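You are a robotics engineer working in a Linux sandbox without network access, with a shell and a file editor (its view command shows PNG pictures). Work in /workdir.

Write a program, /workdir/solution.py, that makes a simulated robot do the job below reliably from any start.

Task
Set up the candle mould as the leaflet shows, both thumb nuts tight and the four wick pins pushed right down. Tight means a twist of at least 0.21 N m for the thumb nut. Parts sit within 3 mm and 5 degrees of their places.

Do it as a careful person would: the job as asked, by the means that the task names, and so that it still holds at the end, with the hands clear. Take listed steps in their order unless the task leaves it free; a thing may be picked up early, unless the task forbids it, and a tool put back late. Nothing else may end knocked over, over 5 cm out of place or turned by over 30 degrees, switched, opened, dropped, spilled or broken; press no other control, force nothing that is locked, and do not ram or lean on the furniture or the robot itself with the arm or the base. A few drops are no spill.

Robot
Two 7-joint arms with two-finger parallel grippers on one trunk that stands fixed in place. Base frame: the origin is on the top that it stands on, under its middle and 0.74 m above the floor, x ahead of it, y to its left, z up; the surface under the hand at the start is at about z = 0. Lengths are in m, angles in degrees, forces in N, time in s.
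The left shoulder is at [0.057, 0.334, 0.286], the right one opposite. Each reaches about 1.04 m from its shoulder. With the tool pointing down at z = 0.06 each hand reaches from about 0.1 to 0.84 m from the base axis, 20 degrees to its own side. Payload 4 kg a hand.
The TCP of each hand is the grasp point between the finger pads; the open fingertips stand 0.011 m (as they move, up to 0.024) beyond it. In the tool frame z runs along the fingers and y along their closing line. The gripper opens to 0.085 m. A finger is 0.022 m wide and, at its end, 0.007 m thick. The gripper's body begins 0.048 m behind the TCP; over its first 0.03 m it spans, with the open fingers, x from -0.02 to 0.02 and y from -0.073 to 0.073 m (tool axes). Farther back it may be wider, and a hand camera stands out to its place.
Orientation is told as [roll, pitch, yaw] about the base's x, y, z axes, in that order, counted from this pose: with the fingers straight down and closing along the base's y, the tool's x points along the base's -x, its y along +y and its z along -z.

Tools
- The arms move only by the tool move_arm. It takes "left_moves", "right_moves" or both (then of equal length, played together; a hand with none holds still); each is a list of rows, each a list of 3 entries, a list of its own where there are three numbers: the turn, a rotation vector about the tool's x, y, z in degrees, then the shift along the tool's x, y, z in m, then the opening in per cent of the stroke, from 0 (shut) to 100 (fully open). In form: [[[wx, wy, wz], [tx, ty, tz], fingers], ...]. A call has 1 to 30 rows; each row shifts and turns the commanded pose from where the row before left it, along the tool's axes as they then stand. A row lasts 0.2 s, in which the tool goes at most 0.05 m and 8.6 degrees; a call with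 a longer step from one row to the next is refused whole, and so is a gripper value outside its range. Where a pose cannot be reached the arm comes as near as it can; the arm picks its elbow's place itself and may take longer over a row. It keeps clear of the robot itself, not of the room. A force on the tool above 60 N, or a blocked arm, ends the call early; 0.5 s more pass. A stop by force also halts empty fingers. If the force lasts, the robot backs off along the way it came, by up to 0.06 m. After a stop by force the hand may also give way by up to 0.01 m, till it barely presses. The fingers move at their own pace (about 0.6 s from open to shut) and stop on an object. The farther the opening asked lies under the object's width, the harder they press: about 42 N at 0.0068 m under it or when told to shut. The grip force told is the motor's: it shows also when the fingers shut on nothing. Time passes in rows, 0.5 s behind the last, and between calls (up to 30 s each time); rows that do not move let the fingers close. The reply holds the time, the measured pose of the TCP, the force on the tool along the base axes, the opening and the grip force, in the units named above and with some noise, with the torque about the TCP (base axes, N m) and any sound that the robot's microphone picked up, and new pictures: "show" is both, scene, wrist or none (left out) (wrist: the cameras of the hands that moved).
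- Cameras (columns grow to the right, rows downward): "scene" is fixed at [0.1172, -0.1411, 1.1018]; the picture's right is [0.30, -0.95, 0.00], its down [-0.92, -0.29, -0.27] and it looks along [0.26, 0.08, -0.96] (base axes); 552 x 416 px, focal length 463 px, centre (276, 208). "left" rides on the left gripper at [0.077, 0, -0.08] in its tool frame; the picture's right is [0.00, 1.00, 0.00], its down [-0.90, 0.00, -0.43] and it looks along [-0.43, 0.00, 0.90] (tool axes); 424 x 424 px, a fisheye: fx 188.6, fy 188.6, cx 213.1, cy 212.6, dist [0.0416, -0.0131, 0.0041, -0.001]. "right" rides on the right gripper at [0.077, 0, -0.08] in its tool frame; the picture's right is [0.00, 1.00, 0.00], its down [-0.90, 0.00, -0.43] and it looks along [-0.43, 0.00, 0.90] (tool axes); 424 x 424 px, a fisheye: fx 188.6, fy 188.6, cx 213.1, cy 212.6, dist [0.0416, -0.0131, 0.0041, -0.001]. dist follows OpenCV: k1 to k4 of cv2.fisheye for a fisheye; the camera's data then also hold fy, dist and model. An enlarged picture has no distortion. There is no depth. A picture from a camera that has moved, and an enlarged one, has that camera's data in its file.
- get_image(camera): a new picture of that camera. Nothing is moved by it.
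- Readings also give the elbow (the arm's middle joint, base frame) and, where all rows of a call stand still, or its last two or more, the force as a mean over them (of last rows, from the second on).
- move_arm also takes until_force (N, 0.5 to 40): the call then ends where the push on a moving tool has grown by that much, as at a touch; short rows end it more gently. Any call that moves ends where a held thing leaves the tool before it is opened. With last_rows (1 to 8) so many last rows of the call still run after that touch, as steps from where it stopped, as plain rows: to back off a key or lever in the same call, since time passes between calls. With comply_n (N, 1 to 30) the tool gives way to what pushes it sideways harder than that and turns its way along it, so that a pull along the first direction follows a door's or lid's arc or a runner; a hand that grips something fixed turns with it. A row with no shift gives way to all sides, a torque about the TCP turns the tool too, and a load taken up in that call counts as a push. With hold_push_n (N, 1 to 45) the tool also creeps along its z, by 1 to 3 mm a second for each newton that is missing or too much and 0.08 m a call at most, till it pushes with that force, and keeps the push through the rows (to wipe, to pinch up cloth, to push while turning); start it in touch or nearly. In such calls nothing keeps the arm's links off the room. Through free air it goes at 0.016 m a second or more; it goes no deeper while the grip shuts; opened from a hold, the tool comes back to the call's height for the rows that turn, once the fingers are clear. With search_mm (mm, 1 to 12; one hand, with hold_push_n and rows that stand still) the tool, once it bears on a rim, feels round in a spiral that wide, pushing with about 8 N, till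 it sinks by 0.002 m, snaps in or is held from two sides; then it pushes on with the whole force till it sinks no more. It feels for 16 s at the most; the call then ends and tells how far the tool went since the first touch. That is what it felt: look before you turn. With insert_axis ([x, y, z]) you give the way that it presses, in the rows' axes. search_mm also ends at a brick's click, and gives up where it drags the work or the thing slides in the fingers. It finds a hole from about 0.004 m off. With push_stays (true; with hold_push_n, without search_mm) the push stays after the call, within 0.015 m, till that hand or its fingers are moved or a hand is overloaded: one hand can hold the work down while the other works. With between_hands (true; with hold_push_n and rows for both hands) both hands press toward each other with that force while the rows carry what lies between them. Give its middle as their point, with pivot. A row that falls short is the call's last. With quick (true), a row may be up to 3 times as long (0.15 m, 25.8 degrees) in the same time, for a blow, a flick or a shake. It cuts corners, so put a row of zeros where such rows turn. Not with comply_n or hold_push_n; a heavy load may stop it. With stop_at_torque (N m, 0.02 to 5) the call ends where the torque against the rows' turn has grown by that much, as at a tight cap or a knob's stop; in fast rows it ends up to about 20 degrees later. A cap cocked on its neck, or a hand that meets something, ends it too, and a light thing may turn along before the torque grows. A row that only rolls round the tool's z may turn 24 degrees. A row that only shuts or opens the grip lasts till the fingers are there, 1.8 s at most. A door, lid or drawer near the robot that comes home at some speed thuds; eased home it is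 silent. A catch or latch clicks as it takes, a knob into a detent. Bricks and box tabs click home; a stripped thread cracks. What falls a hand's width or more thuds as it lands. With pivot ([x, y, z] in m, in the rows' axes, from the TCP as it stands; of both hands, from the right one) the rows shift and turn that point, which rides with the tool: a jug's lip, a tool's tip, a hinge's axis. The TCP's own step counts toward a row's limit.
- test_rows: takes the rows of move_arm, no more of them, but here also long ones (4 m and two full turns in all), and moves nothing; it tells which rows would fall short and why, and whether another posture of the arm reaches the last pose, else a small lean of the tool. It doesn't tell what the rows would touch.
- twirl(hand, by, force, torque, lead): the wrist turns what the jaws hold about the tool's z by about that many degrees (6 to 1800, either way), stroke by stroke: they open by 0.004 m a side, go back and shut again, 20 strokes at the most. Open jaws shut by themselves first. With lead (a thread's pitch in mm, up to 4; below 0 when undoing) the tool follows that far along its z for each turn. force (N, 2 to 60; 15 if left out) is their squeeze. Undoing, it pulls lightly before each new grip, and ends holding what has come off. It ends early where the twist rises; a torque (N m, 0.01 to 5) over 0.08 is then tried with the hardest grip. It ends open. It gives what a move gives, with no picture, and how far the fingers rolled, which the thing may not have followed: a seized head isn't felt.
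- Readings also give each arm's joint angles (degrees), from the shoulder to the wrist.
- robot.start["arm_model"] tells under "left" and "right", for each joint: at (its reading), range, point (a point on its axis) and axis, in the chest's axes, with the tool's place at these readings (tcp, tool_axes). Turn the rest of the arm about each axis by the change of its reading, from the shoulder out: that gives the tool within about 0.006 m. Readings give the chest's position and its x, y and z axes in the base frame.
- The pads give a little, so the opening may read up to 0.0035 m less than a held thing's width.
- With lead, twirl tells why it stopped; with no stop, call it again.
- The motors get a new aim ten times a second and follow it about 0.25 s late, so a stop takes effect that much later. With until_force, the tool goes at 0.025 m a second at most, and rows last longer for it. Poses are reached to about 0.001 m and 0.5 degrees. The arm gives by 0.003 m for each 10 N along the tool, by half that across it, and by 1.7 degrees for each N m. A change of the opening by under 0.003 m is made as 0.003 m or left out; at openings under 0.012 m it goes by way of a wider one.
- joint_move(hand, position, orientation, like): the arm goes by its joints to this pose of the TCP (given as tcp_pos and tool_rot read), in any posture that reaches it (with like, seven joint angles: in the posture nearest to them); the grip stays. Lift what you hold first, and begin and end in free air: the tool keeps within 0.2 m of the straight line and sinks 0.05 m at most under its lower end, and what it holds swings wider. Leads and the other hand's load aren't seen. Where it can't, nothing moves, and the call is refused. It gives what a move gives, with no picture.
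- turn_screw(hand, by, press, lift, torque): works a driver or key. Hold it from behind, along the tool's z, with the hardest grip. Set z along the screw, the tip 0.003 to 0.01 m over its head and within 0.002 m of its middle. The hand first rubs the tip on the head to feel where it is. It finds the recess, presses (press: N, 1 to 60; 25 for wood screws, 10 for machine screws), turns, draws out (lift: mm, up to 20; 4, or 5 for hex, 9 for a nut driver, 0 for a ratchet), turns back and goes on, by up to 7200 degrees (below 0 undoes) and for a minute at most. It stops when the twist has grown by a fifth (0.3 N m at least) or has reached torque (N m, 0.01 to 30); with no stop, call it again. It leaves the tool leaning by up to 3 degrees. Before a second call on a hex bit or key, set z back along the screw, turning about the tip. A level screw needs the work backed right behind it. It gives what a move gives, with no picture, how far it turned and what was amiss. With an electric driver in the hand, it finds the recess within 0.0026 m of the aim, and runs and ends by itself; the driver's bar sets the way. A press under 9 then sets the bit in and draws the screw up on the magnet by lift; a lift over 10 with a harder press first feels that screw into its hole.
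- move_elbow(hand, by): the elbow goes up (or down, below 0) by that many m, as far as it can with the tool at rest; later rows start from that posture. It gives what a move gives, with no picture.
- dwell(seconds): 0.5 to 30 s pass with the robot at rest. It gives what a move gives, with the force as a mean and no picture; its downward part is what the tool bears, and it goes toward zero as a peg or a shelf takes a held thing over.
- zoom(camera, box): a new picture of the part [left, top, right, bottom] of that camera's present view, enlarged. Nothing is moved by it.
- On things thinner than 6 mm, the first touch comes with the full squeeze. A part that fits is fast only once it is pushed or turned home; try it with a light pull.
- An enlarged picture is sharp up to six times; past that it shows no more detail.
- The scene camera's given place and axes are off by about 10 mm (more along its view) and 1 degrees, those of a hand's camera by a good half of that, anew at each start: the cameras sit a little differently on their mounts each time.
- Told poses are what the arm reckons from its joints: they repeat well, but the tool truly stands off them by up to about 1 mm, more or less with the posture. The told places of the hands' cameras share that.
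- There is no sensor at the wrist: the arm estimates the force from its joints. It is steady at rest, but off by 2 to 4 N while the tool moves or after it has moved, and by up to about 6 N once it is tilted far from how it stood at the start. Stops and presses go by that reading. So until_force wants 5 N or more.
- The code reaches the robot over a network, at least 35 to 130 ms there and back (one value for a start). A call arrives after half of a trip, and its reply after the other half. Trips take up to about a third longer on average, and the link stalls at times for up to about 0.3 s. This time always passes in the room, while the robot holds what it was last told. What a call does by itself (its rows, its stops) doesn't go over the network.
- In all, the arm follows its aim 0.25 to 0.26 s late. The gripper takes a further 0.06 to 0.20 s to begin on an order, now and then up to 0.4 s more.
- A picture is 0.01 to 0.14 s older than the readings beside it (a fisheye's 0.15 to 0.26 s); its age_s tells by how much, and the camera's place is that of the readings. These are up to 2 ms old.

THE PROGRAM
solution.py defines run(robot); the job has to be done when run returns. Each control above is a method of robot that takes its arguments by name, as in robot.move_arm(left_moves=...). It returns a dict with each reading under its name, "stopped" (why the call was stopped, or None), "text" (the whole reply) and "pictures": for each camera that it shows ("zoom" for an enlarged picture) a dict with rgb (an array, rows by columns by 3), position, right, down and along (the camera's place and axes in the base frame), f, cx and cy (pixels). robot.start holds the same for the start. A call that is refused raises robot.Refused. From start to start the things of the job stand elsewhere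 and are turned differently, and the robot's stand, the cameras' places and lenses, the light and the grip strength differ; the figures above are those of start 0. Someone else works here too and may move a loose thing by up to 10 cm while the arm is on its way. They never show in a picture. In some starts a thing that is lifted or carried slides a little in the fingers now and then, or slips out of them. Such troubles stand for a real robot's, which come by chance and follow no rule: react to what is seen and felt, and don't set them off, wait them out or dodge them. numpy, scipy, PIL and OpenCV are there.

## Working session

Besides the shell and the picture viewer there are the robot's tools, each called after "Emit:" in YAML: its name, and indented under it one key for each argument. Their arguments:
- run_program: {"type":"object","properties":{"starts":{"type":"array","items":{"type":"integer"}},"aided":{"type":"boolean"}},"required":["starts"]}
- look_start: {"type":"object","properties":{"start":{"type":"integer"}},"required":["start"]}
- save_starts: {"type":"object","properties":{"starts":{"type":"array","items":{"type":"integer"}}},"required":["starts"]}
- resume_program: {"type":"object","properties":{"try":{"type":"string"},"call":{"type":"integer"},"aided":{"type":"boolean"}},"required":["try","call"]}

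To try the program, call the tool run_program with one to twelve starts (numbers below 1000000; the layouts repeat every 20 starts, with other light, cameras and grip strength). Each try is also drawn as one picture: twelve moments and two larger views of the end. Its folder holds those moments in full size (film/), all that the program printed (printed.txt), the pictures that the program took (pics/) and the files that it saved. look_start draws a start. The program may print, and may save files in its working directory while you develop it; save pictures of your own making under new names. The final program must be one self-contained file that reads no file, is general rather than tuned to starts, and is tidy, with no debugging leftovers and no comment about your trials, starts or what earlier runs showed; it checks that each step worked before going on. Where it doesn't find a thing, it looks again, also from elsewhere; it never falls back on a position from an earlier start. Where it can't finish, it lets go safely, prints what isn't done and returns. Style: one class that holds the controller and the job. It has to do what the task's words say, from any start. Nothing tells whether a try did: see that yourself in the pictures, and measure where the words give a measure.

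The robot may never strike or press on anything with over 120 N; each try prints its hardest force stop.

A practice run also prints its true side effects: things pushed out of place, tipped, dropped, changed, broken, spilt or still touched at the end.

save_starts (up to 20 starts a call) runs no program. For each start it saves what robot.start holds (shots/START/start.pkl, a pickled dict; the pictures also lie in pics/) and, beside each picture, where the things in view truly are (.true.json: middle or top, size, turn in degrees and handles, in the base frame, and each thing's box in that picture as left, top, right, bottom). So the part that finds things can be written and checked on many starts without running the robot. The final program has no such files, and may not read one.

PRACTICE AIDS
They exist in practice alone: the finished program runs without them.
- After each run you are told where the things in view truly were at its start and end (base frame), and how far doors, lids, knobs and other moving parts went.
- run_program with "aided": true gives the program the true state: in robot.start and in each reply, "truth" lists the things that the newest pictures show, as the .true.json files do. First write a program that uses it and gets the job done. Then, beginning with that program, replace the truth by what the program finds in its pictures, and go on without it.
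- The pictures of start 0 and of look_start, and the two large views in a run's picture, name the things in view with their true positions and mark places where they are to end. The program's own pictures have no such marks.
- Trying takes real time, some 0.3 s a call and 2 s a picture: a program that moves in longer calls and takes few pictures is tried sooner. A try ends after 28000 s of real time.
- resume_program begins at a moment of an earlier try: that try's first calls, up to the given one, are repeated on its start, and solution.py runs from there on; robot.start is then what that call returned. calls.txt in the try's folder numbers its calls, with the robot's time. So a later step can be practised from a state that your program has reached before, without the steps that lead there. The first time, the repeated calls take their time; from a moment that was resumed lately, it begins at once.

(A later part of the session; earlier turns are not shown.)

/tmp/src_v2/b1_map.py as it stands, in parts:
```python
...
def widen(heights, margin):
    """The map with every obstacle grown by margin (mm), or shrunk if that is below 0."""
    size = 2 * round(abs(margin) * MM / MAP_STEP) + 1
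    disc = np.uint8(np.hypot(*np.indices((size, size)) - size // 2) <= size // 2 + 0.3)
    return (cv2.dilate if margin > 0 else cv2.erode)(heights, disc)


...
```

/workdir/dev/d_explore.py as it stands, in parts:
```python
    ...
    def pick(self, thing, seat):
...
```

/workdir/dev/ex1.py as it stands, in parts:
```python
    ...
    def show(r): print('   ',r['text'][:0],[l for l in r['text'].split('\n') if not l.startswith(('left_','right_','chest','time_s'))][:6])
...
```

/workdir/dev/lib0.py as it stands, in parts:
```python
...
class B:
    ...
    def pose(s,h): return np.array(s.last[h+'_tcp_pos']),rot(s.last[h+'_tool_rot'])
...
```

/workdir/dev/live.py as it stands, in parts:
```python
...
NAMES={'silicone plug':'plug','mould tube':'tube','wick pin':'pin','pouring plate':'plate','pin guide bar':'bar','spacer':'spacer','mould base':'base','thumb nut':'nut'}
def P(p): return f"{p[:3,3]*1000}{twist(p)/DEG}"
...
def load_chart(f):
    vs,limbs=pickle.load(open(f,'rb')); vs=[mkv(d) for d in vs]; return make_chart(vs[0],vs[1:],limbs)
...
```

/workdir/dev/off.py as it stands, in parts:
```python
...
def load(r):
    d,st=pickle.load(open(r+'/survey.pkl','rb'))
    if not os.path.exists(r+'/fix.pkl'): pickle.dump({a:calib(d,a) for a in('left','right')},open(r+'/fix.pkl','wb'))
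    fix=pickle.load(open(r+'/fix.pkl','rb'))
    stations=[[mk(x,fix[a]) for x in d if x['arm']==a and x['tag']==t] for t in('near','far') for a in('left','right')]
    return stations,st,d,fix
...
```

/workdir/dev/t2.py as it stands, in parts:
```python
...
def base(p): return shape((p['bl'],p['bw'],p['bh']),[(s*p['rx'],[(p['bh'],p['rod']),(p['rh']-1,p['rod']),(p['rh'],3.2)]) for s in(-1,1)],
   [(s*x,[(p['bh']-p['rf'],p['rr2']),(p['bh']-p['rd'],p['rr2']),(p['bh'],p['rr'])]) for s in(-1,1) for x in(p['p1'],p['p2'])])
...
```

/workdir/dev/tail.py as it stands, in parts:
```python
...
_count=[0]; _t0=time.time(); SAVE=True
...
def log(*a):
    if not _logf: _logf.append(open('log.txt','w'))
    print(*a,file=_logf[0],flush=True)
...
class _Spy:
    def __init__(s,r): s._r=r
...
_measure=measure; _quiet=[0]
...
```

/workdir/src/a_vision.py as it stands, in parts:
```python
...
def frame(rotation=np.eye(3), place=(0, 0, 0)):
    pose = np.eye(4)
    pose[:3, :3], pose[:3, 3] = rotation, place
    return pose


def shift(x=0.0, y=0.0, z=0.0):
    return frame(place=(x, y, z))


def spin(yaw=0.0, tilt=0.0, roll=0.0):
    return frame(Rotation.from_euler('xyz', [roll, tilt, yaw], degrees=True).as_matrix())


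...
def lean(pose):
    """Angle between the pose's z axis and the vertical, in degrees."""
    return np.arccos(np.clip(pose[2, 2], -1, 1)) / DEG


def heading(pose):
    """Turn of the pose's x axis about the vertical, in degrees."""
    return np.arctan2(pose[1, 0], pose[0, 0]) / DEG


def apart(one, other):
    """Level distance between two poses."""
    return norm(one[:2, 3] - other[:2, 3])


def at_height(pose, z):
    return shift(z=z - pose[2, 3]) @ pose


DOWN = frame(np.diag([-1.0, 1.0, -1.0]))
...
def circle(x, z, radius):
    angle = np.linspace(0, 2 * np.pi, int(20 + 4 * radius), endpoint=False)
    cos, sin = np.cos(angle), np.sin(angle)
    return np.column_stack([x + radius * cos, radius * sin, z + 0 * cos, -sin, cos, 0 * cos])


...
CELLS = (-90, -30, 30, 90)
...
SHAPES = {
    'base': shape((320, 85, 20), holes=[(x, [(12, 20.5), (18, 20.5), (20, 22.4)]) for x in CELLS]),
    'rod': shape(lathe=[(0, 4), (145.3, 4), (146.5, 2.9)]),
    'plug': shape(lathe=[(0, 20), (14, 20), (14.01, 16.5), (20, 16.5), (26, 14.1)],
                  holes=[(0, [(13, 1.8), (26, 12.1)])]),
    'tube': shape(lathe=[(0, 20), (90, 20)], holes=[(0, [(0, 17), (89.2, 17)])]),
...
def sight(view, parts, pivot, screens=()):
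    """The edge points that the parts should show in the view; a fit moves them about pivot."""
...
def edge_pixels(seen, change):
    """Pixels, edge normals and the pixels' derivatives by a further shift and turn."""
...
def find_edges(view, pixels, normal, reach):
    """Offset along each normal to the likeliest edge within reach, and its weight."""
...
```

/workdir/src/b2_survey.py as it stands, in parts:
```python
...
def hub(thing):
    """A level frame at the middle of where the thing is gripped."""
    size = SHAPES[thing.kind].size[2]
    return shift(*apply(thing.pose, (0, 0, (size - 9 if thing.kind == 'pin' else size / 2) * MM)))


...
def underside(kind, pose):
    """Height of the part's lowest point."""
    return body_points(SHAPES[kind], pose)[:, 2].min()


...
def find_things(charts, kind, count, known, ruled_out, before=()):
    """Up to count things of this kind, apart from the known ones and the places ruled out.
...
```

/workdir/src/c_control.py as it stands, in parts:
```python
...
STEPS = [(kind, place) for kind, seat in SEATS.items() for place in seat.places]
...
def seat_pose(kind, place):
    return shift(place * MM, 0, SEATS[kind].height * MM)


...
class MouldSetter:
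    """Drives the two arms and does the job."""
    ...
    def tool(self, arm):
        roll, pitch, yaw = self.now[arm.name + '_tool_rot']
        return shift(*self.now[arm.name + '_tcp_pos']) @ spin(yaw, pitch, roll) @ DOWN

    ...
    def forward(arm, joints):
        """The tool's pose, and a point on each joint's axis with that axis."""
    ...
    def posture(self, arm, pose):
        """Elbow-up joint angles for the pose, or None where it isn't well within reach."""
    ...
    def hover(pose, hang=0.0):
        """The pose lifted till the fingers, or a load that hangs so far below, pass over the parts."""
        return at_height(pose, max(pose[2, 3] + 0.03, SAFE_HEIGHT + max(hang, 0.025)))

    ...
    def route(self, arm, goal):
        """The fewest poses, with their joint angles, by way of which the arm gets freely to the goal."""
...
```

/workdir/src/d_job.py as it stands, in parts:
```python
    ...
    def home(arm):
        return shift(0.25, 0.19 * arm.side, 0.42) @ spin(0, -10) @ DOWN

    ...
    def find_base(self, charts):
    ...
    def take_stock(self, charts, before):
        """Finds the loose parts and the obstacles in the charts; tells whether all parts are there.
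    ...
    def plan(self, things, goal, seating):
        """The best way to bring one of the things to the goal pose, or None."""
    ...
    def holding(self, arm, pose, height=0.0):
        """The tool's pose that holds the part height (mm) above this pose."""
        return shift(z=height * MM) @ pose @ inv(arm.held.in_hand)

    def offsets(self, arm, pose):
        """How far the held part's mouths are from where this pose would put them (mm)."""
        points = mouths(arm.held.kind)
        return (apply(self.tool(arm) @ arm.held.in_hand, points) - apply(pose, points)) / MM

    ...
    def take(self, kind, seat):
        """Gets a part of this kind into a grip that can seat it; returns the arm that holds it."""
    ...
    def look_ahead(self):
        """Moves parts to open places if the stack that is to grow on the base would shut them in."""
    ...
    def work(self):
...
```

```bash
cd /workdir && cat dev/tail.py dev/x_fast.py dev/live.py build.sh; cat dev/t14.py dev/t16.py dev/t19.py dev/mont.py dev/stats.py; ls runs
```

```text
# ---- development only
import pickle, time, traceback, sys, os
_count=[0]; _t0=time.time(); SAVE=True
_logf=[]
def log(*a):
    if not _logf: _logf.append(open('log.txt','w'))
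    print(*a,file=_logf[0],flush=True)
np.set_printoptions(precision=1,suppress=True,linewidth=200)
def P(p): return f"{p[:3,3]*1000}{twist(p)/DEG}"
_call=MouldSetter.call; _truth={}
def _note(r):
    T=r.get('truth')
    if T is not None:
        _truth['last']=T
        for t in T:
            if 'nut' in t['name'] and not _truth.get('nut'): _truth['nut']=1; log('NUT',t)
def _logged(self, control, **kw):
    try: r=_call(self,control,**kw)
    except Exception as e: log('      REFUSED',control,str(e)[:300]); raise
    _count[0]+=1; _note(r)
    a=kw.get('hand') or ('left' if 'left_moves' in kw else 'right' if 'right_moves' in kw else None)
    if a:
        extra=[l for l in r['text'].split('\n') if not l.startswith(('left','right','chest','time_s','stopped','truth'))]
        opts=' '.join(f'{k[:5]}={v}' for k,v in kw.items() if k not in('left_moves','right_moves','hand','position','orientation','like'))
        log(f"      #{_count[0]} t{r['time_s']:.0f} {control[:5]} {a[0]} {opts} {np.array(r[a+'_tcp_pos'])*1000} {np.array(r[a+'_tool_rot'])} F{np.array(r[a+'_force'])} T{np.round(np.array(r[a+'_wrist_torque'])*100).astype(int)} w{r[a+'_width']*1000:.1f} g{r[a+'_gripper_force']:.0f}",(r['stopped'] or '').replace('the force on the tool changed by as much as was asked','TOUCH').split('; the commanded')[0][:130],*[e[:400] for e in extra])
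    return r
MouldSetter.call=_logged
class _Spy:
    def __init__(s,r): s._r=r
    def __getattr__(s,k):
        f=getattr(s._r,k)
        if k not in('zoom','get_image'): return f
        def g(**kw):
            r=f(**kw); _count[0]+=1; _note(r)
            for p in r['pictures'].values(): _truth['pic']=p
            return r
        return g
_view=MouldSetter.view
def _v(self,*a,**k):
    v=_view(self,*a,**k); v.n=_count[0]; v.pic=_truth['pic']; return v
MouldSetter.view=_v
_chart=MouldSetter.chart; _mc=make_chart; _raw=[]
def make_chart(whole,tiles,limbs):
    _raw.append(([dict(pic=v.pic,pose=v.pose,tool=v.tool,boxes=v.boxes,dist=v.dist) for v in [whole]+tiles],limbs))
    if SAVE: pickle.dump(_raw[-1],open(f'chart{_count[0]:04d}.pkl','wb'))
    _raw.clear(); return _mc(whole,tiles,limbs)
_measure=measure; _quiet=[0]
def measure(views,parts,pivot,sigmas,spans=None,screens=()):
    r=_measure(views,parts,pivot,sigmas,spans,screens)
    if not _quiet[0]:
        log(f"    fit {sys._getframe(1).f_code.co_name} {[k for k in SHAPES if SHAPES[k] is parts[0][0]][0]} #{views[0].n} {P(inv(pivot)@r.pose)} m{r.match:.2f} n{r.count}")
        if SAVE:
            ims=[]
            for v in views:
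                s=sight(v,[(f,r.pose@p) for f,p in parts],r.pose,screens)
                im=((v.rgb[:,:,::-1]/255.)**.7*255).astype(np.uint8).copy()
                if len(s.points):
                    uv,n,_=edge_pixels(s,np.eye(4)); off,w=find_edges(v,uv,n,2.)
                    for u,o,ww in zip(uv,off,w): cv2.circle(im,tuple(int(a) for a in u*16),8,(0,255,0) if ww>0 and abs(o)<1.3 else (0,0,255),-1,cv2.LINE_AA,4)
                ims.append(im)
            cv2.imwrite(f'f{views[0].n:04d}.jpg',np.hstack(ims))
            pickle.dump(([dict(pic=v.pic,pose=v.pose,tool=v.tool,boxes=v.boxes,dist=v.dist) for v in views],[([k for k in SHAPES if SHAPES[k] is f][0],p) for f,p in parts],pivot,r.pose),open(f'f{views[0].n:04d}.pkl','wb')) if r.match<.7 or parts[0][0] is SHAPES['pin'] else 0
    return r
def _wrap(name,show=None,quiet=False):
    f=getattr(MouldSetter,name)
    def g(self,*a,**k):
        t=time.time(); _quiet[0]+=quiet
        try: r=f(self,*a,**k)
        except Exception as e: log(f'!! {name}: {type(e).__name__} {e}'); raise
        finally: _quiet[0]-=quiet
        if show: log(f'  {name} {time.time()-t:.0f}s',show(self,r,*a))
        return r
    setattr(MouldSetter,name,g)
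def _state(s): pickle.dump(dict(bench=s.bench,leaflet=s.leaflet,wall=s.wall,base=s.base,clutter=s.clutter.astype(np.float16),loose=s.loose,built=s.built,ruled_out=s.ruled_out,arms=[(a.fix,a.parked,a.opening,a.held) for a in s.arms]),open(f'state{_count[0]:04d}.pkl','wb'))
def _plan(p): return p and f"{p.arm.name} cost {p.cost:.1f} pick {p.pick.cost:.1f} put {p.put.cost:.1f} w{p.hold.width} tilt {lean(p.grasp@DOWN):.0f} {p.thing.kind} at {p.thing.pose[:3,3]*1000}"
_wrap('take_stock',lambda s,r,c:f"{len(c)} charts {r} base {s.base is not None and P(s.base)} "+' '.join(f"{t.kind[:3]}{t.pose[:2,3]*1000}{t.evidence:.2f}" for t in s.loose),True)
_wrap('first_look',lambda s,r:P(s.bench),True)
_wrap('calibrate',lambda s,r,a:f'{r:.2f} {P(a.fix)}')
_wrap('plan',lambda s,r,*a:_plan(r))
_wrap('fetch',lambda s,r,p:r)
_wrap('aim'); _wrap('lower',lambda s,r,a,goal,d:a.held.kind+P(inv(goal)@s.tool(a)@a.held.in_hand))
_wrap('line_up',lambda s,r,a,goal,d:f'{a.held.kind} {s.offsets(a,goal).ravel()}')
_wrap('engage',lambda s,r,a,seat:f'{a.held.kind} nudge {P(inv(s.base@seat)@r)} at {s.offsets(a,r).ravel()}')
_wrap('find_base',lambda s,r,c:f'{r} {s.base is not None and P(s.base)}',True)
_wrap('install',lambda s,r,k,x:(_state(s),f'=========== {k} {x} done at call {_count[0]}, t {s.now["time_s"]:.0f}, real {time.time()-_t0:.0f}')[1])
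def restore(robot,f):
    s=MouldSetter.__new__(MouldSetter); d=pickle.load(open(f,'rb')); st=pickle.load(open(os.path.dirname(f)+'/start.pkl','rb'))
    class R: start=st
    s.__init__(R); s.robot=_Spy(robot); s.now.update(robot.start)
    for a,x in zip(s.arms,d.pop('arms')): a.fix,a.parked,a.opening,a.held=x
    s.__dict__.update(d); s.built=[(k,x if np.isscalar(x) else round(x[0,3]/MM,1)) for k,x in s.built]; s.clutter=s.clutter.astype(np.float32); _count[0]=int(f[-8:-4]); pickle.dump(st,open('start.pkl','wb')); return s
def run(robot):
    pickle.dump({k:v for k,v in robot.start.items()},open('start.pkl','wb'))
    s=MouldSetter(_Spy(robot))
    try: s.work()
    except Exception: log(traceback.format_exc()); print(traceback.format_exc()[-400:])
    print('built',len(s.built)); _state(s)
def _tighten(s,a):
    a.held=None; s.call('twirl',hand=a.name,by=240,force=20,torque=NUT_TORQUE,lead=THREAD_PITCH); a.opening=s.width(a)
MouldSetter.tighten=_tighten
_sv=MouldSetter.survey
def _survey(s,*a):
    _truth['sv']=_truth.get('sv',0)+1
    if _truth['sv']>4: raise RuntimeError('too many surveys')
    r=_sv(s,*a); _state(s); return r
MouldSetter.survey=_survey
import os,pickle,glob,time,sys
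exec(''.join(open('/workdir/src/'+f).read() for f in sorted(os.listdir('/workdir/src'))))
np.set_printoptions(precision=1,suppress=True,linewidth=200)
NAMES={'silicone plug':'plug','mould tube':'tube','wick pin':'pin','pouring plate':'plate','pin guide bar':'bar','spacer':'spacer','mould base':'base','thumb nut':'nut'}
def P(p): return f"{p[:3,3]*1000}{twist(p)/DEG}"
def mkv(d):
    v=make_view(d['pic'],d['pose']); v.tool=d['tool']; v.boxes=d['boxes']; v.dist=d['dist']; return v
def load_chart(f):
    vs,limbs=pickle.load(open(f,'rb')); vs=[mkv(d) for d in vs]; return make_chart(vs[0],vs[1:],limbs)
def chart_pic(ch):
    l=ch.colours
    return np.uint8(np.clip(np.dstack([l['light']+2*l['blue'],l['light']+l['yellow'],l['light']+2*l['red']+l['yellow']])*90+128,0,255)*(0.3+0.7*ch.seen[...,None]))[::-1,::-1]
def load_state(run,n=None):
    d0=f'/workdir/runs/{run}/'; fs=sorted(glob.glob(d0+'state*.pkl')); f=fs[-1] if n is None else d0+f'state{n:04d}.pkl'
    d=pickle.load(open(f,'rb')); st=pickle.load(open(d0+'start.pkl','rb'))
    class R: start=st
    s=MouldSetter(R)
    for a,x in zip(s.arms,d.pop('arms')): a.fix,a.parked,a.opening,a.held=x[:4]
    s.__dict__.update(d); s.clutter=s.clutter.astype(np.float32); return s
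def map_pic(s,x0=-.05,x1=.75,y0=-.65,y1=.65):
    im=cv2.applyColorMap(np.uint8(np.clip(s.height_map()/0.3,0,1)**.5*255),cv2.COLORMAP_BONE)
    c=s.clutter>0; im[c,2]=np.uint8(np.clip(100+s.clutter[c]/.29*155,0,255)); im[c,0]//=2
    (r0,c0),(r1,c1)=map_cells(np.array([[x0,y0,0],[x1,y1,0]]))
    return im[r0:r1,c0:c1][::-1,::-1]
def crop(im,x0=-.05,x1=.75,y0=-.65,y1=.65):
    (r0,c0),(r1,c1)=map_cells(np.array([[x0,y0,0],[x1,y1,0]])); return im[::-1,::-1][r0:r1,c0:c1][::-1,::-1]
#!/bin/sh
cat src/*.py "$@" > solution.py && python -c "import ast;ast.parse(open('solution.py').read())"
import sys
exec(open('dev/t15.py').read().split("if __name__")[0])
np.set_printoptions(precision=2,suppress=True)
ALL='20 21 24 29 34 35 36 37 38 39 13 t7'.split()
for n in (ALL[int(sys.argv[1])::2] if len(sys.argv[1])==1 else sys.argv[1:]):
    s,C=setup(n); s.base=shift(*s.base[:2,3])@spin(np.degrees(np.arctan2(s.base[1,0],s.base[0,0])))
    for t in s.loose: t.pose=above_table(t.kind,t.pose)
    out=n; t0=time.time(); J={a.name:s.posture(a,s.home(a)) for a in s.arms}; s.joints=lambda a:J[a.name]
    for kind,S in SEATS.items():
        out+=' | '+kind[:3]
        for x in S.places:
            seat=shift(x*MM,0,S.height*MM); things=[t for t in s.loose if t.kind==kind]
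            try: p=s.choose(things,s.base@seat); tag='T'*(p.spot is not None)
            except Trouble: p=None
            if p is None: out+=f' NONE{things[0].pose[:2,3]}'; th=things[0]
            else: out+=f" {tag}{p.arm.name[0]}{p.cost:.0f}"+(f"/{lean(p.grasp@DOWN):.0f}" if lean(p.grasp@DOWN)>1 else '')+(f"{p.thing.pose[:2,3]}" if tag=='C' or p.cost>11 else ''); th=p.thing; J[p.arm.name]=p.put.joints
            s.loose=[t for t in s.loose if t is not th]; s.built.append((kind,seat))
    print(out,f'{time.time()-t0:.0f}s',flush=True)
exec(open('/workdir/dev/live.py').read())
def data(r):
    f=f'/tmp/drop{r}.pkl'
    if not os.path.exists(f):
        cs=sorted(glob.glob(f'runs/016_start{r}/chart*')); ss=sorted(glob.glob(f'runs/016_start{r}/state*'))
        pickle.dump(([load_chart(c) for c in cs[:4]],[load_chart(c) for c in cs[-7:]],pickle.load(open(ss[0],'rb')),pickle.load(open(ss[1],'rb')),pickle.load(open(f'runs/016_start{r}/start.pkl','rb')),pickle.load(open(f'runs/016_start{r}/truth.pkl','rb'))),open(f,'wb'))
    old,new,s0,s1,st,T=pickle.load(open(f,'rb'))
    class R: start=st
    s=MouldSetter(R); s1.pop('arms'); s.__dict__.update(s1); s.clutter=s.clutter.astype(np.float32)
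    return s,old,new,s0,T
if __name__=='__main__':
  ims=[]
  for r in (106,110):
    s,old,new,s0,T=data(r); new=[new[k] for k in (0,4,5,1)]
    outl=[body_points(f,p) for f,p in s.scene()]+s.stand()+[body_points(LEAFLET,s.leaflet)]
    c=clutter_heights(new,outl)
    im=cv2.applyColorMap(np.uint8(np.clip(s.height_map()/0.3,0,1)**.5*255),cv2.COLORMAP_BONE); im[c>0]=(0,0,255); im[s.clutter>0,1]=200
    crop=lambda a:a[200:650,200:830][::-1,::-1]
    ims.append(np.hstack([crop(im),crop(chart_pic(new[0])[::-1,::-1])]))
  cv2.imwrite('v/a.png',np.vstack(ims))
# identify on chart tiles of the dropped parts
exec(open('/workdir/dev/live.py').read())
CASES={106:[('nut',.333,-.025,'lying'),('nut',.333,-.085,'up'),('spacer',.223,-.19,'lying'),('spacer',.215,-.226,'up'),('tube',.522,.436,'lying'),('tube',.319,.357,'lying'),('plug',.6,.463,'up'),('plug',.274,.341,'up')],
110:[('nut',.243,-.262,'up'),('nut',.102,-.168,'inv'),('plug',.513,.298,'111'),('plug',.187,.294,'87'),('plug',.433,.352,'up'),('spacer',.185,-.084,'up'),('tube',.565,.315,'up')]}
def tiles(r,p):
    if r not in CC: CC[r]=[[mkv(d) for d in pickle.load(open(f,'rb'))[0]] for f in sorted(glob.glob(f'runs/016_start{r}/chart*'))[-7:]]
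    out=[]
    for vs in sorted(CC[r],key=lambda vs:norm(vs[0].pose[:3,3]-p)):
        ts=[t for t in vs[1:] if in_sight(t,p+np.array([[.02,0,0],[-.02,0,0],[0,.02,0],[0,-.02,0]])).all()]
        if ts: out.append(min(ts,key=lambda t:abs(project(t,p)-212).max()))
    return out
CC={}
if __name__=='__main__':
  for r in CASES:
    for k,x,y,w in CASES[r]:
        if len(sys.argv)>1 and k not in sys.argv[1:]: continue
        p=np.array([x,y,.01]); o=f'{r} {k} {w}:'; t=time.time()
        for v in tiles(r,p)[:3]:
            b=identify([v],k,p,()); o+=f" | d{norm(v.pose[:3,3]-p)*1000:.0f} "+(f"{hub(b)[:2,3]*1000} lean {lean(b.pose):.0f} yaw {np.degrees(np.arctan2(b.pose[1,2],b.pose[0,2]))*(20<lean(b.pose)<160):.0f} s{b.score:.0f}" if b else 'None')
        print(o,f'{time.time()-t:.0f}s',flush=True)
import sys,cv2,numpy as np
def mont(files,out,cols=3,size=600,label=True):
    ims=[]
    for f in files:
        im=cv2.imread(f) if isinstance(f,str) else f
        s=size/max(im.shape[:2]); im=cv2.resize(im,None,fx=s,fy=s,interpolation=cv2.INTER_CUBIC if s>1 else cv2.INTER_AREA)
        c=np.zeros((size,size,3),np.uint8); c[:min(size,im.shape[0]),:min(size,im.shape[1])]=im[:size,:size]
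        if label and isinstance(f,str): cv2.putText(c,f.split('/')[-1][:-4],(4,16),0,0.5,(0,255,0),1)
        ims.append(c)
    while len(ims)%cols: ims.append(np.zeros_like(ims[0]))
    cv2.imwrite(out,np.vstack([np.hstack(ims[i:i+cols]) for i in range(0,len(ims),cols)]))
if __name__=='__main__':
    mont(sys.argv[3:],'/workdir/v/a.png',int(sys.argv[1]),int(sys.argv[2]))
import re,sys,glob,collections,numpy as np
M=collections.defaultdict(list); E=collections.defaultdict(list); L=collections.defaultdict(list); big=[]
num=r'-?\d+\.?\d*'
for f in sorted(sum((glob.glob(p+'/log.txt') for p in sys.argv[1:]),[])):
    n=0; last=None
    for l in open(f):
        m=re.match(r'\s+fit (\w+) (\w+) #(\d+) \[(.*?)\]\[(.*?)\] m(\S+) n(\d+)',l)
        if m:
            v=np.array((m[4]+' '+m[5]).split(),float)
            if (m[1],m[3])!=last: M[m[1],m[2]].append([float(m[6]),int(m[7]),*v])
            last=(m[1],m[3])
            if m[1]=='look_in_hand' and float(m[6])>.6 and (abs(v[:3]).max()>2.5 or abs(v[4])>3): big.append((f[8:17],m[2],m[3],v.tolist()))
        if 'line_up' in l and '!!' not in l: n+=1
        m=re.match(r'\s+engage \S+ (\w+)',l)
        if m: E[m[1]].append(n); n=0
        m=re.match(r'\s+lower \S+ (\w+)\[(.*?)\]',l)
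        if m: L[m[1]].append(float(m[2].split()[2]))
np.set_printoptions(precision=2,suppress=True,linewidth=200)
for k,v in sorted(M.items()):
    v=np.array(v); print(k,len(v),'m',np.percentile(v[:,0],[0,10,50]),'n',np.percentile(v[:,1],[0,50]),'mean',v[:,2:].mean(0).round(1),'sd',v[:,2:].std(0).round(1))
for k in E: print(k,dict(collections.Counter(E[k])),'height',np.percentile(L[k],[0,10,50,90,100]) if L[k] else '')
for b in big[:25]: print(b)
002_start0
003_start0
004_start0
005_start14
005_start3
006_start14
007_start14
008_start14
009_start14
010_start13
010_start19
010_start7
010_start9
011_start20
011_start21
011_start24
011_start29
011_start34
011_start35
011_start36
011_start37
011_start38
011_start39
012_start100
012_start101
012_start113
013_start100
013_start101
013_start113
014_start113
015_start113
016_start106
016_start110
016_start111
016_start118
017_start120
017_start121
017_start122
017_start123
017_start124
017_start125
017_start126
017_start127
017_start128
017_start129
017_start130
017_start131
```

```bash
cd /workdir && python - <<'E'
import re
s=open('dev/tail.py').read()
i=s.index("_measure=measure")
head=s[:i]
rest='''_measure=measure; _quiet=[0]
def _pack(views): return [dict(pic=v.pic,pose=v.pose,tool=v.tool,boxes=v.boxes,dist=v.dist) for v in views]
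def _kind(f): return [k for k in SHAPES if SHAPES[k] is f][0]
def _draw(views,parts,screens,name):
    ims=[]
    for v in views:
        im=((v.rgb[:,:,::-1]/255.)**.7*255).astype(np.uint8).copy()
        s=parts and sight(v,parts,parts[0][1],screens)
        if s and len(s.points):
            uv,n,_=edge_pixels(s,np.eye(4)); off,w=find_edges(v,uv,n,2.)
            for u,o,ww in zip(uv,off,w): cv2.circle(im,tuple(int(a) for a in u*16),8,(0,255,0) if ww>0 and abs(o)<1.3 else (0,0,255),-1,cv2.LINE_AA,4)
        ims.append(im)
    cv2.imwrite(name,np.hstack(ims))
def measure(views,parts,pivot,sigmas,spans=None,screens=()):
    r=_measure(views,parts,pivot,sigmas,spans,screens)
    if not _quiet[0]:
        who=sys._getframe(1).f_code.co_name
        log(f"    fit {who} {_kind(parts[0][0])} #{views[0].n} {P(inv(pivot)@r.pose)} m{r.match:.2f} n{r.count}")
        if SAVE and _truth.get('drawn')!=views[0].n:
            _truth['drawn']=views[0].n
            _draw(views,[(f,r.pose@p) for f,p in parts],screens,f'f{views[0].n:04d}.jpg')
            if r.match<.7 or who=='inspect': pickle.dump((_pack(views),[(_kind(f),p) for f,p in parts],pivot,r.pose,[(_kind(f),p) for f,p in screens]),open(f'f{views[0].n:04d}.pkl','wb'))
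    return r
_identify=identify
def identify(views,kind,place,screens):
    _quiet[0]+=1; t=time.process_time()
    try: b=_identify(views,kind,place,screens)
    finally: _quiet[0]-=1
    log(f'    identify {kind} #{views[0].n} at {place*1000} cpu {time.process_time()-t:.0f}',b and f'{hub(b)[:3,3]*1000} lean {lean(b.pose):.0f} score {b.score:.0f}')
    _draw(views,b and [(SHAPES[kind],b.pose)],screens,f'i{views[0].n:04d}.jpg')
    pickle.dump((_pack(views),kind,place,[(_kind(f),p) for f,p in screens],_truth.get('last')),open(f'i{views[0].n:04d}.pkl','wb'))
    return b
def _wrap(name,show=None,quiet=False):
    f=getattr(MouldSetter,name)
    def g(self,*a,**k):
        t=time.process_time(); _quiet[0]+=quiet
        try: r=f(self,*a,**k)
        except Exception as e: log(f'!! {name}: {type(e).__name__} {e}'); raise
        finally: _quiet[0]-=quiet
        if show:
            try: log(f'  {name} {time.process_time()-t:.0f}s',show(self,r,*a))
            except Exception: log(traceback.format_exc())
        return r
    setattr(MouldSetter,name,g)
def _state(s):
    d={k:v for k,v in s.__dict__.items() if k not in('robot','now','arms','failed')}
    d.update(clutter=s.clutter.astype(np.float16),arms=[(a.mount,a.parked,a.opening,a.held) for a in s.arms],now={k:v for k,v in s.now.items() if k not in('pictures','truth')})
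    pickle.dump(d,open(f'state{_count[0]:04d}.pkl','wb'))
def _plan(p): return p and f"{p.arm.name} cost {p.cost:.1f} pick {p.pick.cost:.1f} put {p.put.cost:.1f} w{p.hold.width} tilt {p.tilt} {p.thing.kind} at {p.thing.pose[:3,3]*1000} lean {lean(p.thing.pose):.0f}"+(f" SPOT {p.spot[:2,3]*1000} lean {lean(p.spot):.0f}" if p.spot is not None else '')
def _things(s): return ' '.join(f"{t.kind[:3]}{hub(t)[:2,3]*1000}{getattr(t,'evidence',0):.2f}"+'*'*t.examined for t in s.loose)
_wrap('take_stock',lambda s,r,c,b:f"{len(c)} charts {r} base {s.base is not None and P(s.base)} "+_things(s))
_wrap('first_look',lambda s,r:P(s.bench))
_wrap('calibrate',lambda s,r,a:f'{r} {P(a.mount)}')
_wrap('choose',lambda s,r,*a:_plan(r))
for _n in ('fetch','aim','press','tighten','take','go_over','set_down','survey','locate_base'): _wrap(_n)
_wrap('look_ahead',lambda s,r:'')
_wrap('twirl',lambda s,r,a,by:f'{by} {r}')
_wrap('inspect',lambda s,r,a,k,seat:f'{k} {r is not None and P(inv(s.base@seat)@r)}')
_wrap('lower',lambda s,r,a,goal,d:a.held.kind+P(inv(goal)@s.tool(a)@a.held.in_hand))
_wrap('line_up',lambda s,r,a,goal,d:f'{a.held.kind} {s.offsets(a,goal).ravel()}')
_wrap('engage',lambda s,r,a,seat:f'{a.held.kind} nudge {P(inv(s.base@seat)@r)} at {s.offsets(a,r).ravel()}')
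_wrap('find_base',lambda s,r,c:f'{r} {s.base is not None and P(s.base)}')
_wrap('install',lambda s,r,k,x:(_state(s),f'=========== {k} {x} done at call {_count[0]}, t {s.now["time_s"]:.0f}, real {time.time()-_t0:.0f} cpu {time.process_time():.0f}')[1])
def _hush(f):
    def g(*a,**k):
        _quiet[0]+=1
        try: return f(*a,**k)
        finally: _quiet[0]-=1
    return g
confirm=_hush(confirm); find_furniture=_hush(find_furniture)
_sv=MouldSetter.survey; MAXSURVEY=[5]
def _survey(s,*a):
    _truth['sv']=_truth.get('sv',0)+1
    if _truth['sv']>MAXSURVEY[0]: raise RuntimeError('too many surveys')
    r=_sv(s,*a); _state(s); return r
MouldSetter.survey=_survey
def restore(robot,f):
    s=MouldSetter.__new__(MouldSetter); d=pickle.load(open(f,'rb')); st=pickle.load(open(os.path.dirname(f)+'/start.pkl','rb'))
    class R: start=st
    s.__init__(R); s.robot=_Spy(robot); d.pop('now'); s.now.update(robot.start)
    for a,x in zip(s.arms,d.pop('arms')): a.mount,a.parked,a.opening,a.held=x
    s.__dict__.update(d); s.clutter=s.clutter.astype(np.float32); _count[0]=int(f[-8:-4]); pickle.dump(st,open('start.pkl','wb')); return s
def job(s): s.work()
def run(robot):
    pickle.dump({k:v for k,v in robot.start.items()},open('start.pkl','wb'))
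    s=MouldSetter(_Spy(robot))
    try: job(s)
    except Exception: log(traceback.format_exc()); print(traceback.format_exc()[-400:])
    import resource
    print('built',len(s.built),'MB',resource.getrusage(resource.RUSAGE_SELF).ru_maxrss//1024); _state(s)
'''
open('dev/tail.py','w').write(head+rest)
open('dev/x_fast.py','w').write('''MouldSetter.tighten=lambda s,a,seat: None
''')
s=open('dev/live.py').read()
s=s.replace("    for a,x in zip(s.arms,d.pop('arms')): a.fix,a.parked,a.opening,a.held=x[:4]\n","""    old='placed' not in d
    for a,x in zip(s.arms,d.pop('arms')):
        a.parked,a.opening,a.held=x[1:4]
        if not old: a.mount=x[0]
    s.now.update(d.pop('now',{}))
    for t in d['loose']: t.examined=getattr(t,'examined',False)
""")
open('dev/live.py','w').write(s)
E
sh build.sh dev/tail.py dev/x_fast.py; ls runs/017_start122 | grep -v '^f' | head -40; ls /tmp/*.pkl | head -30; cat dev/t15.py dev/t9.py dev/t18.py; df -h /workdir /tmp | cat
```

```text
calls.txt
chart0031.pkl
chart0038.pkl
chart0050.pkl
chart0062.pkl
log.txt
pics
printed.txt
solution.py
start.pkl
state0062.pkl
state0073.pkl
state0084.pkl
state0095.pkl
/tmp/chart_13.pkl
/tmp/chart_20.pkl
/tmp/chart_21.pkl
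/tmp/chart_24.pkl
/tmp/chart_29.pkl
/tmp/chart_34.pkl
/tmp/chart_35.pkl
/tmp/chart_36.pkl
/tmp/chart_37.pkl
/tmp/chart_38.pkl
/tmp/chart_39.pkl
/tmp/chart_t7.pkl
/tmp/drop106.pkl
/tmp/drop110.pkl
/tmp/found_13.pkl
/tmp/found_20.pkl
/tmp/found_21.pkl
/tmp/found_24.pkl
/tmp/found_29.pkl
/tmp/found_34.pkl
/tmp/found_35.pkl
/tmp/found_36.pkl
/tmp/found_37.pkl
/tmp/found_38.pkl
/tmp/found_39.pkl
/tmp/found_t7.pkl
# why does a pick fail: python dev/t15.py NN kind x y
import os,pickle,glob,time,sys
exec(''.join(open('src/'+f).read() for f in sorted(os.listdir('src'))))
NAMES={'silicone plug':'plug','mould tube':'tube','wick pin':'pin','pouring plate':'plate','pin guide bar':'bar','spacer':'spacer','mould base':'base','thumb nut':'nut'}
def setup(n):
    C,st=pickle.load(open('/tmp/chart_'+n+'.pkl','rb'))
    class R: start=st
    s=MouldSetter(R); known,s.leaflet,s.wall=pickle.load(open('/tmp/found_'+n+'.pkl','rb'))
    T=[Bag(kind=NAMES[t['name']],pose=shift(t['centre'][0],t['centre'][1],t['foot_top_z'][0])@spin(t['yaw'])) for t in st['truth'] if t['name'] in NAMES]
    known=[t for t in known if t.kind not in('pin','plug','tube') ]+[t for t in T if t.kind in('pin','plug','tube') or t.kind=='plate' and n=='29']
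    s.base=known[0].pose; s.loose=known[1:]; s.bench=frame(s.wall[:3,:3],[t for t in known if t.kind=='bar'][0].pose[:3,3]*(1,1,0))
    s.clutter=clutter_heights(C,[body_points(f,p) for f,p in s.scene()]+s.stand()+[body_points(LEAFLET,s.leaflet)])
    for pin in [t for t in known if t.kind=='pin']:
        rack = norm(MAP_POINTS[..., :2] - pin.pose[:2, 3], axis=2) < 0.05; s.clutter[rack] = np.minimum(s.clutter[rack], 0.07)
    return s,C
def pic(s,C,x,y,R=90):
    h=s.height_map(); r,c=map_cells(np.array([x,y,0]))
    a=cv2.applyColorMap(np.uint8(np.clip(h/0.3,0,1)**.5*255),cv2.COLORMAP_JET); a[s.clutter>0]=a[s.clutter>0]//2+100
    ch=min(C,key=lambda k:norm(k.eye[:2]-(x,y))); l=ch.colours
    g=np.uint8(np.clip(np.dstack([l['light']+2*l['blue'],l['light']+l['yellow'],l['light']+2*l['red']+l['yellow']])*90+128,0,255)*ch.seen[...,None])
    return np.vstack([cv2.resize(im[r-R:r+R,c-R:c+R][::-1,::-1],(280,280),interpolation=cv2.INTER_NEAREST) for im in(a,g)])
if __name__=='__main__':
    ims=[]
    for spec in sys.argv[1:]:
        n,x,y=spec.split(','); s,C=setup(n); ims.append(pic(s,C,float(x),float(y)))
    cv2.imwrite('v/a.png',np.hstack(ims))
exec(open('dev/off.py').read())
N=dict(base=1,plate=1,bar=1,pin=4,tube=4,plug=4,nut=2,spacer=2)
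for r in RUNS[int(sys.argv[1])::2]:
    C,st=cached(r); T=truth_things(st); t1=time.time(); out='== '+r[-2:]; known=[]
    for kind in LOOKS:
        c=find_things(C,kind,9,known,[]); known+=c[:N[kind]]
        def mark(x):
            e=min([apart(x.pose,t.pose) for t in T if t.kind==kind]+[1])
            return f"{x.evidence*100:.0f}"+(f"*{e*1000:.0f}" if e<.015 else '')
        out+=' '.join(['',kind[:3]]+[mark(x) for x in c])+' |'
    L,W=find_furniture(C,[t for t in known if t.kind=='pin']); bar=[t for t in T if t.kind=='bar'][0]
    m=measure([c.whole for c in C],[(LEAFLET,np.eye(4))],L,(1,1,.1,.01,.01,.1)).match
    print(out[:24],(L[:2,3]-bar.pose[:2,3])*1000,round(twist(L)[2]/DEG,1),round(m,2),'wall',round(apply(inv(W),bar.pose[:3,3])[0]*1000),round(twist(W)[2]/DEG,1),f'{time.time()-t1:.0f}s')
    pickle.dump((known,L,W),open('/tmp/found_'+r[-2:]+'.pkl','wb'))
exec(open('/workdir/dev/live.py').read())
import re
np.set_printoptions(precision=2,suppress=True,linewidth=200)
for run in sys.argv[1:]:
  arm=None; out={'l':[],'r':[]}
  for l in open(f'runs/017_start{run}/log.txt'):
    m=re.match(r'\s+#\d+ t\d+ \w+ ([lr]) ',l)
    if m: arm=m[1]
    m=re.match(r'\s+fit (\w+) (\w+) #(\d+)',l)
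    if m and os.path.exists(f:=f'runs/017_start{run}/f{int(m[3]):04d}.pkl'):
        d=pickle.load(open(f,'rb'))[0][0]; p=d['pic']
        a=np.column_stack([p['right'],p['down'],p['along']]); u,_,w=np.linalg.svd(a); told=frame(u@w,p['position']); nom=d['tool']@CAMERA
        out[arm].append((int(m[3]),d['tool'][:3,3]*1000,np.degrees(np.arctan2(-d['tool'][1,0],-d['tool'][0,0])),(told[:3,3]-nom[:3,3])*1000,twist(frame(told[:3,:3]@nom[:3,:3].T))/DEG))
  for a in out:
    o=out[a]
    for x in o[::len(o)//7+1]: print(run,a,x[0],x[1].round(0),round(x[2]),'d',x[3],'rot',x[4])
Filesystem      Size  Used Avail Use% Mounted on
/dev/vda        252G  9.2G   72G  12% /
/dev/vda        252G  9.2G   72G  12% /
```

```bash
cd /workdir && cat > dev/t20.py <<'E'
# offline survey + plan on recorded charts: python dev/t20.py run...
exec(open('/workdir/dev/live.py').read())
def survey(run):
    d0=f'/workdir/runs/{run}/'; st=pickle.load(open(d0+'start.pkl','rb'))
    class R: start=st
    s=MouldSetter(R); first=int(sorted(glob.glob(d0+'state*'))[0][-8:-4])
    fs=[f for f in sorted(glob.glob(d0+'chart*')) if int(f[-8:-4])<=first]
    C=[load_chart(f) for f in fs[:2]]
    for kind, behind in (('bar', 0.0), ('base', 0.1)):
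        t=find_things(C, kind, 1, [], [])
        if t: thing=t[0]; s.bench = shift(*thing.pose[:2, 3]) @ spin(heading(thing.pose) % 180 - 90) @ shift(behind); s.wall = s.bench @ shift(x=0.17); break
    ok=False
    for f in fs[2:]:
        C.append(load_chart(f))
        if len(C)>=4 and s.find_base(C) and s.take_stock(C,[]): ok=True; break
    s.fixtures=widen(s.clutter,6)>0
    T=[Bag(kind=NAMES[t['name']],pose=shift(*t['centre'])) for t in st['truth'] if t['name'] in NAMES]
    err=' '.join(f"{t.kind[:3]}{min([apart(t.pose,u.pose) for u in T if u.kind==t.kind]+[.999])*1000:.0f}" for t in s.loose)
    print(run,len(C),len(fs),ok,'wall',round(heading(s.wall),1),'leaflet',s.leaflet is not None and round(heading(s.leaflet),1),err,flush=True)
    return s
def cached(run):
    f=f'/tmp/sv_{run}.pkl'
    if not os.path.exists(f):
        s=survey(run); pickle.dump({k:v for k,v in s.__dict__.items() if k not in('robot',)},open(f,'wb'))
    s=MouldSetter.__new__(MouldSetter); s.__dict__.update(pickle.load(open(f,'rb'))); return s
def tag(p): return f" {'T'*(p.spot is not None)}{p.arm.name[0]}{p.cost:.0f}"+(f"/{p.tilt}" if p.tilt else '')+(f"{p.thing.kind}{hub(p.thing)[:2,3]*1000}" if p.cost>14 or p.spot is not None else '')
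def simulate(s,first=0):
    J={a.name:s.posture(a,s.home(a)) for a in s.arms}; s.joints=lambda a:J[a.name]; out=['']
    s.width=lambda a:a.opening
    def go(a,pose):
        o=s.arms[a is s.arms[0]]
        if not o.parked:
            aside = frame(s.bench[:3, :3]) @ shift(y=0.26 * o.side) @ spin(180); g=at_height(shift(*o.points[1]) @ aside @ DOWN, 0.42)
            go1(o,g); o.parked=True
        go1(a,pose); a.parked=False
    def go1(a,pose):
        s.tool=lambda a:s.forward(a,J[a.name])[0]
        try: r=s.route(a,pose); out[0]+='+'*(len(r)-1)
        except Trouble as e: out[0]+=' NOWAY'
        j=s.posture(a,pose)
        if j is not None: J[a.name]=j
    def fetch(p):
        out[0]+=tag(p); a=p.arm; a.opening=p.hold.width+12; go(a,s.hover(p.pick.tool)); J[a.name]=p.pick.joints
        t=p.thing; t.in_hand=inv(p.grasp); a.held=t; a.plan=p; a.opening=p.hold.width; s.loose=[x for x in s.loose if x is not t]
    def set_down(a,spot):
        t=a.held; tool=s.holding(a,spot); go(a,s.hover(tool,tool[2,3]-underside(t.kind,spot))); t.pose=spot; a.held=None; s.loose.append(t)
    s.fetch=fetch; s.set_down=set_down; last=None
    for kind,x in STEPS[first:]:
        if kind!=last: out[0]+=' | '+kind[:3]; last=kind
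        if (kind,x)==('tube',CELLS[0]): out[0]+='('; s.look_ahead(); out[0]+=')'
        try:
            a=s.take(kind,s.base@seat_pose(kind,x)); go(a,a.plan.put.above); a.held=None
        except Trouble as e:
            out[0]+=f' NONE({e})'
            for t in [t for t in s.loose if t.kind==kind][:1]: out[0]+=f'{t.pose[:2,3]*1000}'; s.loose=[u for u in s.loose if u is not t]
        s.built.append((kind,x))
    return out[0]
if __name__=='__main__':
    for run in sys.argv[1:]:
        s=cached(run); t=time.process_time(); print(run[-3:],simulate(s),f'{time.process_time()-t:.0f}s',flush=True)
E
export OMP_NUM_THREADS=1; (python dev/t20.py 017_start12{2,6,8,0,4} 017_start130 > /tmp/o1 2>&1 &  python dev/t20.py 017_start12{1,3,5,7,9} 017_start131 > /tmp/o2 2>&1; wait); cat /tmp/o1 /tmp/o2
```

```text
017_start122 4 4 True wall 0.2 leaflet -2.3 pla0 bar1 pin2 pin1 pin2 pin1 tub1 tub1 tub1 tub0 plu2 plu3 plu2 plu3 nut999 nut999 spa1 spa324
Traceback (most recent call last):
  File "/workdir/dev/t20.py", line 60, in <module>
    s=cached(run); t=time.process_time(); print(run[-3:],simulate(s),f'{time.process_time()-t:.0f}s',flush=True)
                                                         ~~~~~~~~^^^
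  File "/workdir/dev/t20.py", line 52, in simulate
    a=s.take(kind,s.base@seat_pose(kind,x)); go(a,a.plan.put.above); a.held=None
  File "<string>", line 1517, in take
  File "<string>", line 1427, in choose
  File "<string>", line 1394, in plan_by_table
TypeError: can't multiply sequence by non-int of type 'numpy.bool'
017_start121 4 4 True wall 0.1 leaflet -0.1 pla2 bar0 pin2 pin1 pin2 pin2 tub1 tub1 tub1 tub1 plu1 plu1 plu1 plu1 nut999 nut999 spa1 spa141
Traceback (most recent call last):
  File "/workdir/dev/t20.py", line 60, in <module>
    s=cached(run); t=time.process_time(); print(run[-3:],simulate(s),f'{time.process_time()-t:.0f}s',flush=True)
                                                         ~~~~~~~~^^^
  File "/workdir/dev/t20.py", line 50, in simulate
    if (kind,x)==('tube',CELLS[0]): out[0]+='('; s.look_ahead(); out[0]+=')'
                                                 ~~~~~~~~~~~~^^
  File "<string>", line 1534, in look_ahead
  File "<string>", line 1394, in plan_by_table
TypeError: can't multiply sequence by non-int of type 'numpy.bool'
```

```bash
cd /workdir && sed -i 's/^    return np.arccos(np.clip(pose\[2, 2\], -1, 1)) \/ DEG/    return float(np.arccos(np.clip(pose[2, 2], -1, 1)) \/ DEG)/' src/a_vision.py && grep -n '\] \* ' src/*.py | grep -v 'MM\b' ; export OMP_NUM_THREADS=1; (python dev/t20.py 017_start12{2,6,8,0,4} 017_start130 > /tmp/o1 2>&1 &  python dev/t20.py 017_start12{1,3,5,7,9} 017_start131 > /tmp/o2 2>&1; wait); cat /tmp/o1 /tmp/o2
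```

```text
src/a_vision.py:150:    hit[hit] = solid(form, start[hit, None] + ray[hit, None] * steps[..., None]).any(1)
src/a_vision.py:298:        parallel = abs((normal[near] * normal[:, None]).sum(2)) > 0.9
src/a_vision.py:314:    return pixels, along[:, ::-1] * [-1, 1], slope
src/a_vision.py:321:    along = normal[:, ::-1] * [1, -1]
src/a_vision.py:322:    probes = (pixels[:, None, None] + steps[:, None, None] * normal[:, None, None]
src/a_vision.py:398:        steps = np.array([step, step, 2 * step] + [step / max(size, 20) / DEG] * 3)
src/b2_survey.py:76:    masks = [(radius >= inner) & (radius <= outer)] + [radius < inner - 1] * (inner > 0)
src/b2_survey.py:106:        to_map = np.column_stack([grid[:2, :2] * step, grid[:2, 3] - MAP_CORNER]) / MAP_STEP
src/c_control.py:50:    return [np.eye(4)] + [upside_down(thing.kind)] * (thing.kind in REVERSIBLE and lean(thing.pose) > 20)
src/c_control.py:277:        return self.send(arm, rows + [STILL] * rest, **options)
src/c_control.py:368:                view = self.zoom(arm, apply(self.tool(arm), points[points[:, 1] * side > 0]), 0.011)
src/d_job.py:69:            chain = [points[1] * (1, 1, 0), points[1], points[3], apply(pose, (0, 0, -WRIST))]
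src/d_job.py:70:            chain += [pose[:3, 3]] * (other is not arm)
src/d_job.py:287:        for rests in [upright] * (kind != 'pin' and lean(thing.pose) < 135) + [lying]:
src/d_job.py:361:            self.ruled_out += [thing] * (thing.kind not in LONG)
src/d_job.py:438:            poses = [shift(*(self.base[:3, 1] * side + (0, 0, 0.02))) @ above for side in (-0.1, 0.1)]
src/d_job.py:540:            self.send(arm, [STILL] * 10, hold_push_n=PIN_PUSH)
122  | plu l6 l1 r2++ Tr14/15plug[208.2 402. ] r5 | tub( Tr12/10bar[476.   50.5]) r0 l1+ l0 l0 | pla l4/-10 | spa l0 r2+ | bar r2/10 | nut l2++ l0 | pin r1 r0 r0 r1 54s
017_start126 5 5 True wall 0.0 leaflet -0.2 pla0 bar0 pin1 pin1 pin1 pin1 tub1 tub1 tub3 tub1 plu1 plu1 plu4 plu1 nut999 nut999 spa1 spa84
126  | plu l6 r5++ Tr9/15plug[274.6 339. ] r0 Tl10/-15tube[224.7 406. ]+ Tl17/-30plug[145.  385.9] l6 | tub() l0 l1 l1 r2+ | pla r4 | spa l2++ l4/15 | bar l1 | nut l1 Tl9/-15nut[372.7 -63.8] l0 | pin r2+ r0 r1 r4/-15 80s
017_start128 6 6 True wall 1.3 leaflet 3.4 pla2 bar1 pin0 pin1 pin2 pin1 tub1 tub0 tub1 tub4 plu0 plu1 plu0 plu3 nut999 nut999 spa2 spa414
128  | plu l6 l1 l1 r7++ | tub() l2+ l0 l2+ l3/-15 | pla r8+ | spa r0 l3++ | bar l5 | nut l0 l1 | pin r1 r0 r0 r1 28s
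017_start120 4 4 True wall -0.9 leaflet -0.5 pla1 bar1 pin2 pin0 pin1 pin2 tub3 tub2 tub1 tub3 plu0 plu1 plu5 plu2 nut999 nut999 spa1 spa268
120  | plu r5 r0 l1++ Tr22/15plug[235.1 356.6]++ l13+ | tub( Tl17spacer[303.6  34.2]) l0 l0 l0 l0 | pla l1 | spa l1 l3/-15 | bar l5 | nut l0 l1 | pin r1+ r0 r1 r1 45s
017_start124 4 4 True wall -0.0 leaflet 0.7 pla2 bar3 pin1 pin1 pin0 pin1 tub3 tub2 tub2 tub2 plu2 plu2 plu1 plu4 nut999 nut999 spa491 spa1
124  | plu l6 l1 r2++ r6 | tub( Tr10bar[372.7  -1.4]+ Tr30/45spacer[78.5 26.4]+) r1+ l2+ l4/-15 l8/-30 | pla l3 | spa l1 r3+ | bar r1 | nut l3++ Tl10/-15nut[ 109.2 -245. ] l0 | pin r2 r1 r1 r1 53s
Traceback (most recent call last):
  File "/workdir/dev/t20.py", line 60, in <module>
    s=cached(run); t=time.process_time(); print(run[-3:],simulate(s),f'{time.process_time()-t:.0f}s',flush=True)
  File "/workdir/dev/t20.py", line 24, in cached
    s=survey(run); pickle.dump({k:v for k,v in s.__dict__.items() if k not in('robot',)},open(f,'wb'))
  File "/workdir/dev/t20.py", line 6, in survey
    s=MouldSetter(R); first=int(sorted(glob.glob(d0+'state*'))[0][-8:-4])
                                ~~~~~~~~~~~~~~~~~~~~~~~~~~~~~~^^^
IndexError: list index out of range
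121  | plu l6 l1 l1 r7++ | tub( Tl9bar[475. -50.]++) l0 l1 l0 l0 | pla l3 | spa l4/-15 l6/-30 | bar l1 | nut l0 r2+ | pin r1 r0 r1 r1 45s
017_start123 4 4 True wall -2.0 leaflet 0.1 pla2 bar3 pin3 pin1 pin2 pin4 tub2 tub1 tub3 tub2 plu3 plu2 plu2 plu1 nut999 nut999 spa452 spa3
123  | plu r5 r0 r0 r12 | tub() r1 l2 l0 l0 | pla l9/20 | spa l1 r5/-15+ | bar r11/-10 | nut l2++ Tl9/15nut[ 289.8 -368.1] l0 | pin r1+ r0 r0 r1 42s
017_start125 4 4 True wall 0.2 leaflet 0.3 pla1 bar0 pin1 pin1 pin1 pin2 tub2 tub1 tub1 tub2 plu1 plu2 plu1 plu2 nut999 nut999 spa1 spa108
125  | plu r6 r1 r0 Tr14/15plug[196.4 342.2]++ r5 | tub() r1 l2+ l1 l1 | pla l1 | spa l0 l4/-15 | bar l3 | nut l2 Tl9/15nut[ 297.8 -312.8] l1 | pin r1+ r0 r1 r1 59s
Traceback (most recent call last):
  File "/workdir/dev/t20.py", line 60, in <module>
    s=cached(run); t=time.process_time(); print(run[-3:],simulate(s),f'{time.process_time()-t:.0f}s',flush=True)
  File "/workdir/dev/t20.py", line 24, in cached
    s=survey(run); pickle.dump({k:v for k,v in s.__dict__.items() if k not in('robot',)},open(f,'wb'))
  File "/workdir/dev/t20.py", line 6, in survey
    s=MouldSetter(R); first=int(sorted(glob.glob(d0+'state*'))[0][-8:-4])
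                                ~~~~~~~~~~~~~~~~~~~~~~~~~~~~~~^^^
IndexError: list index out of range
```

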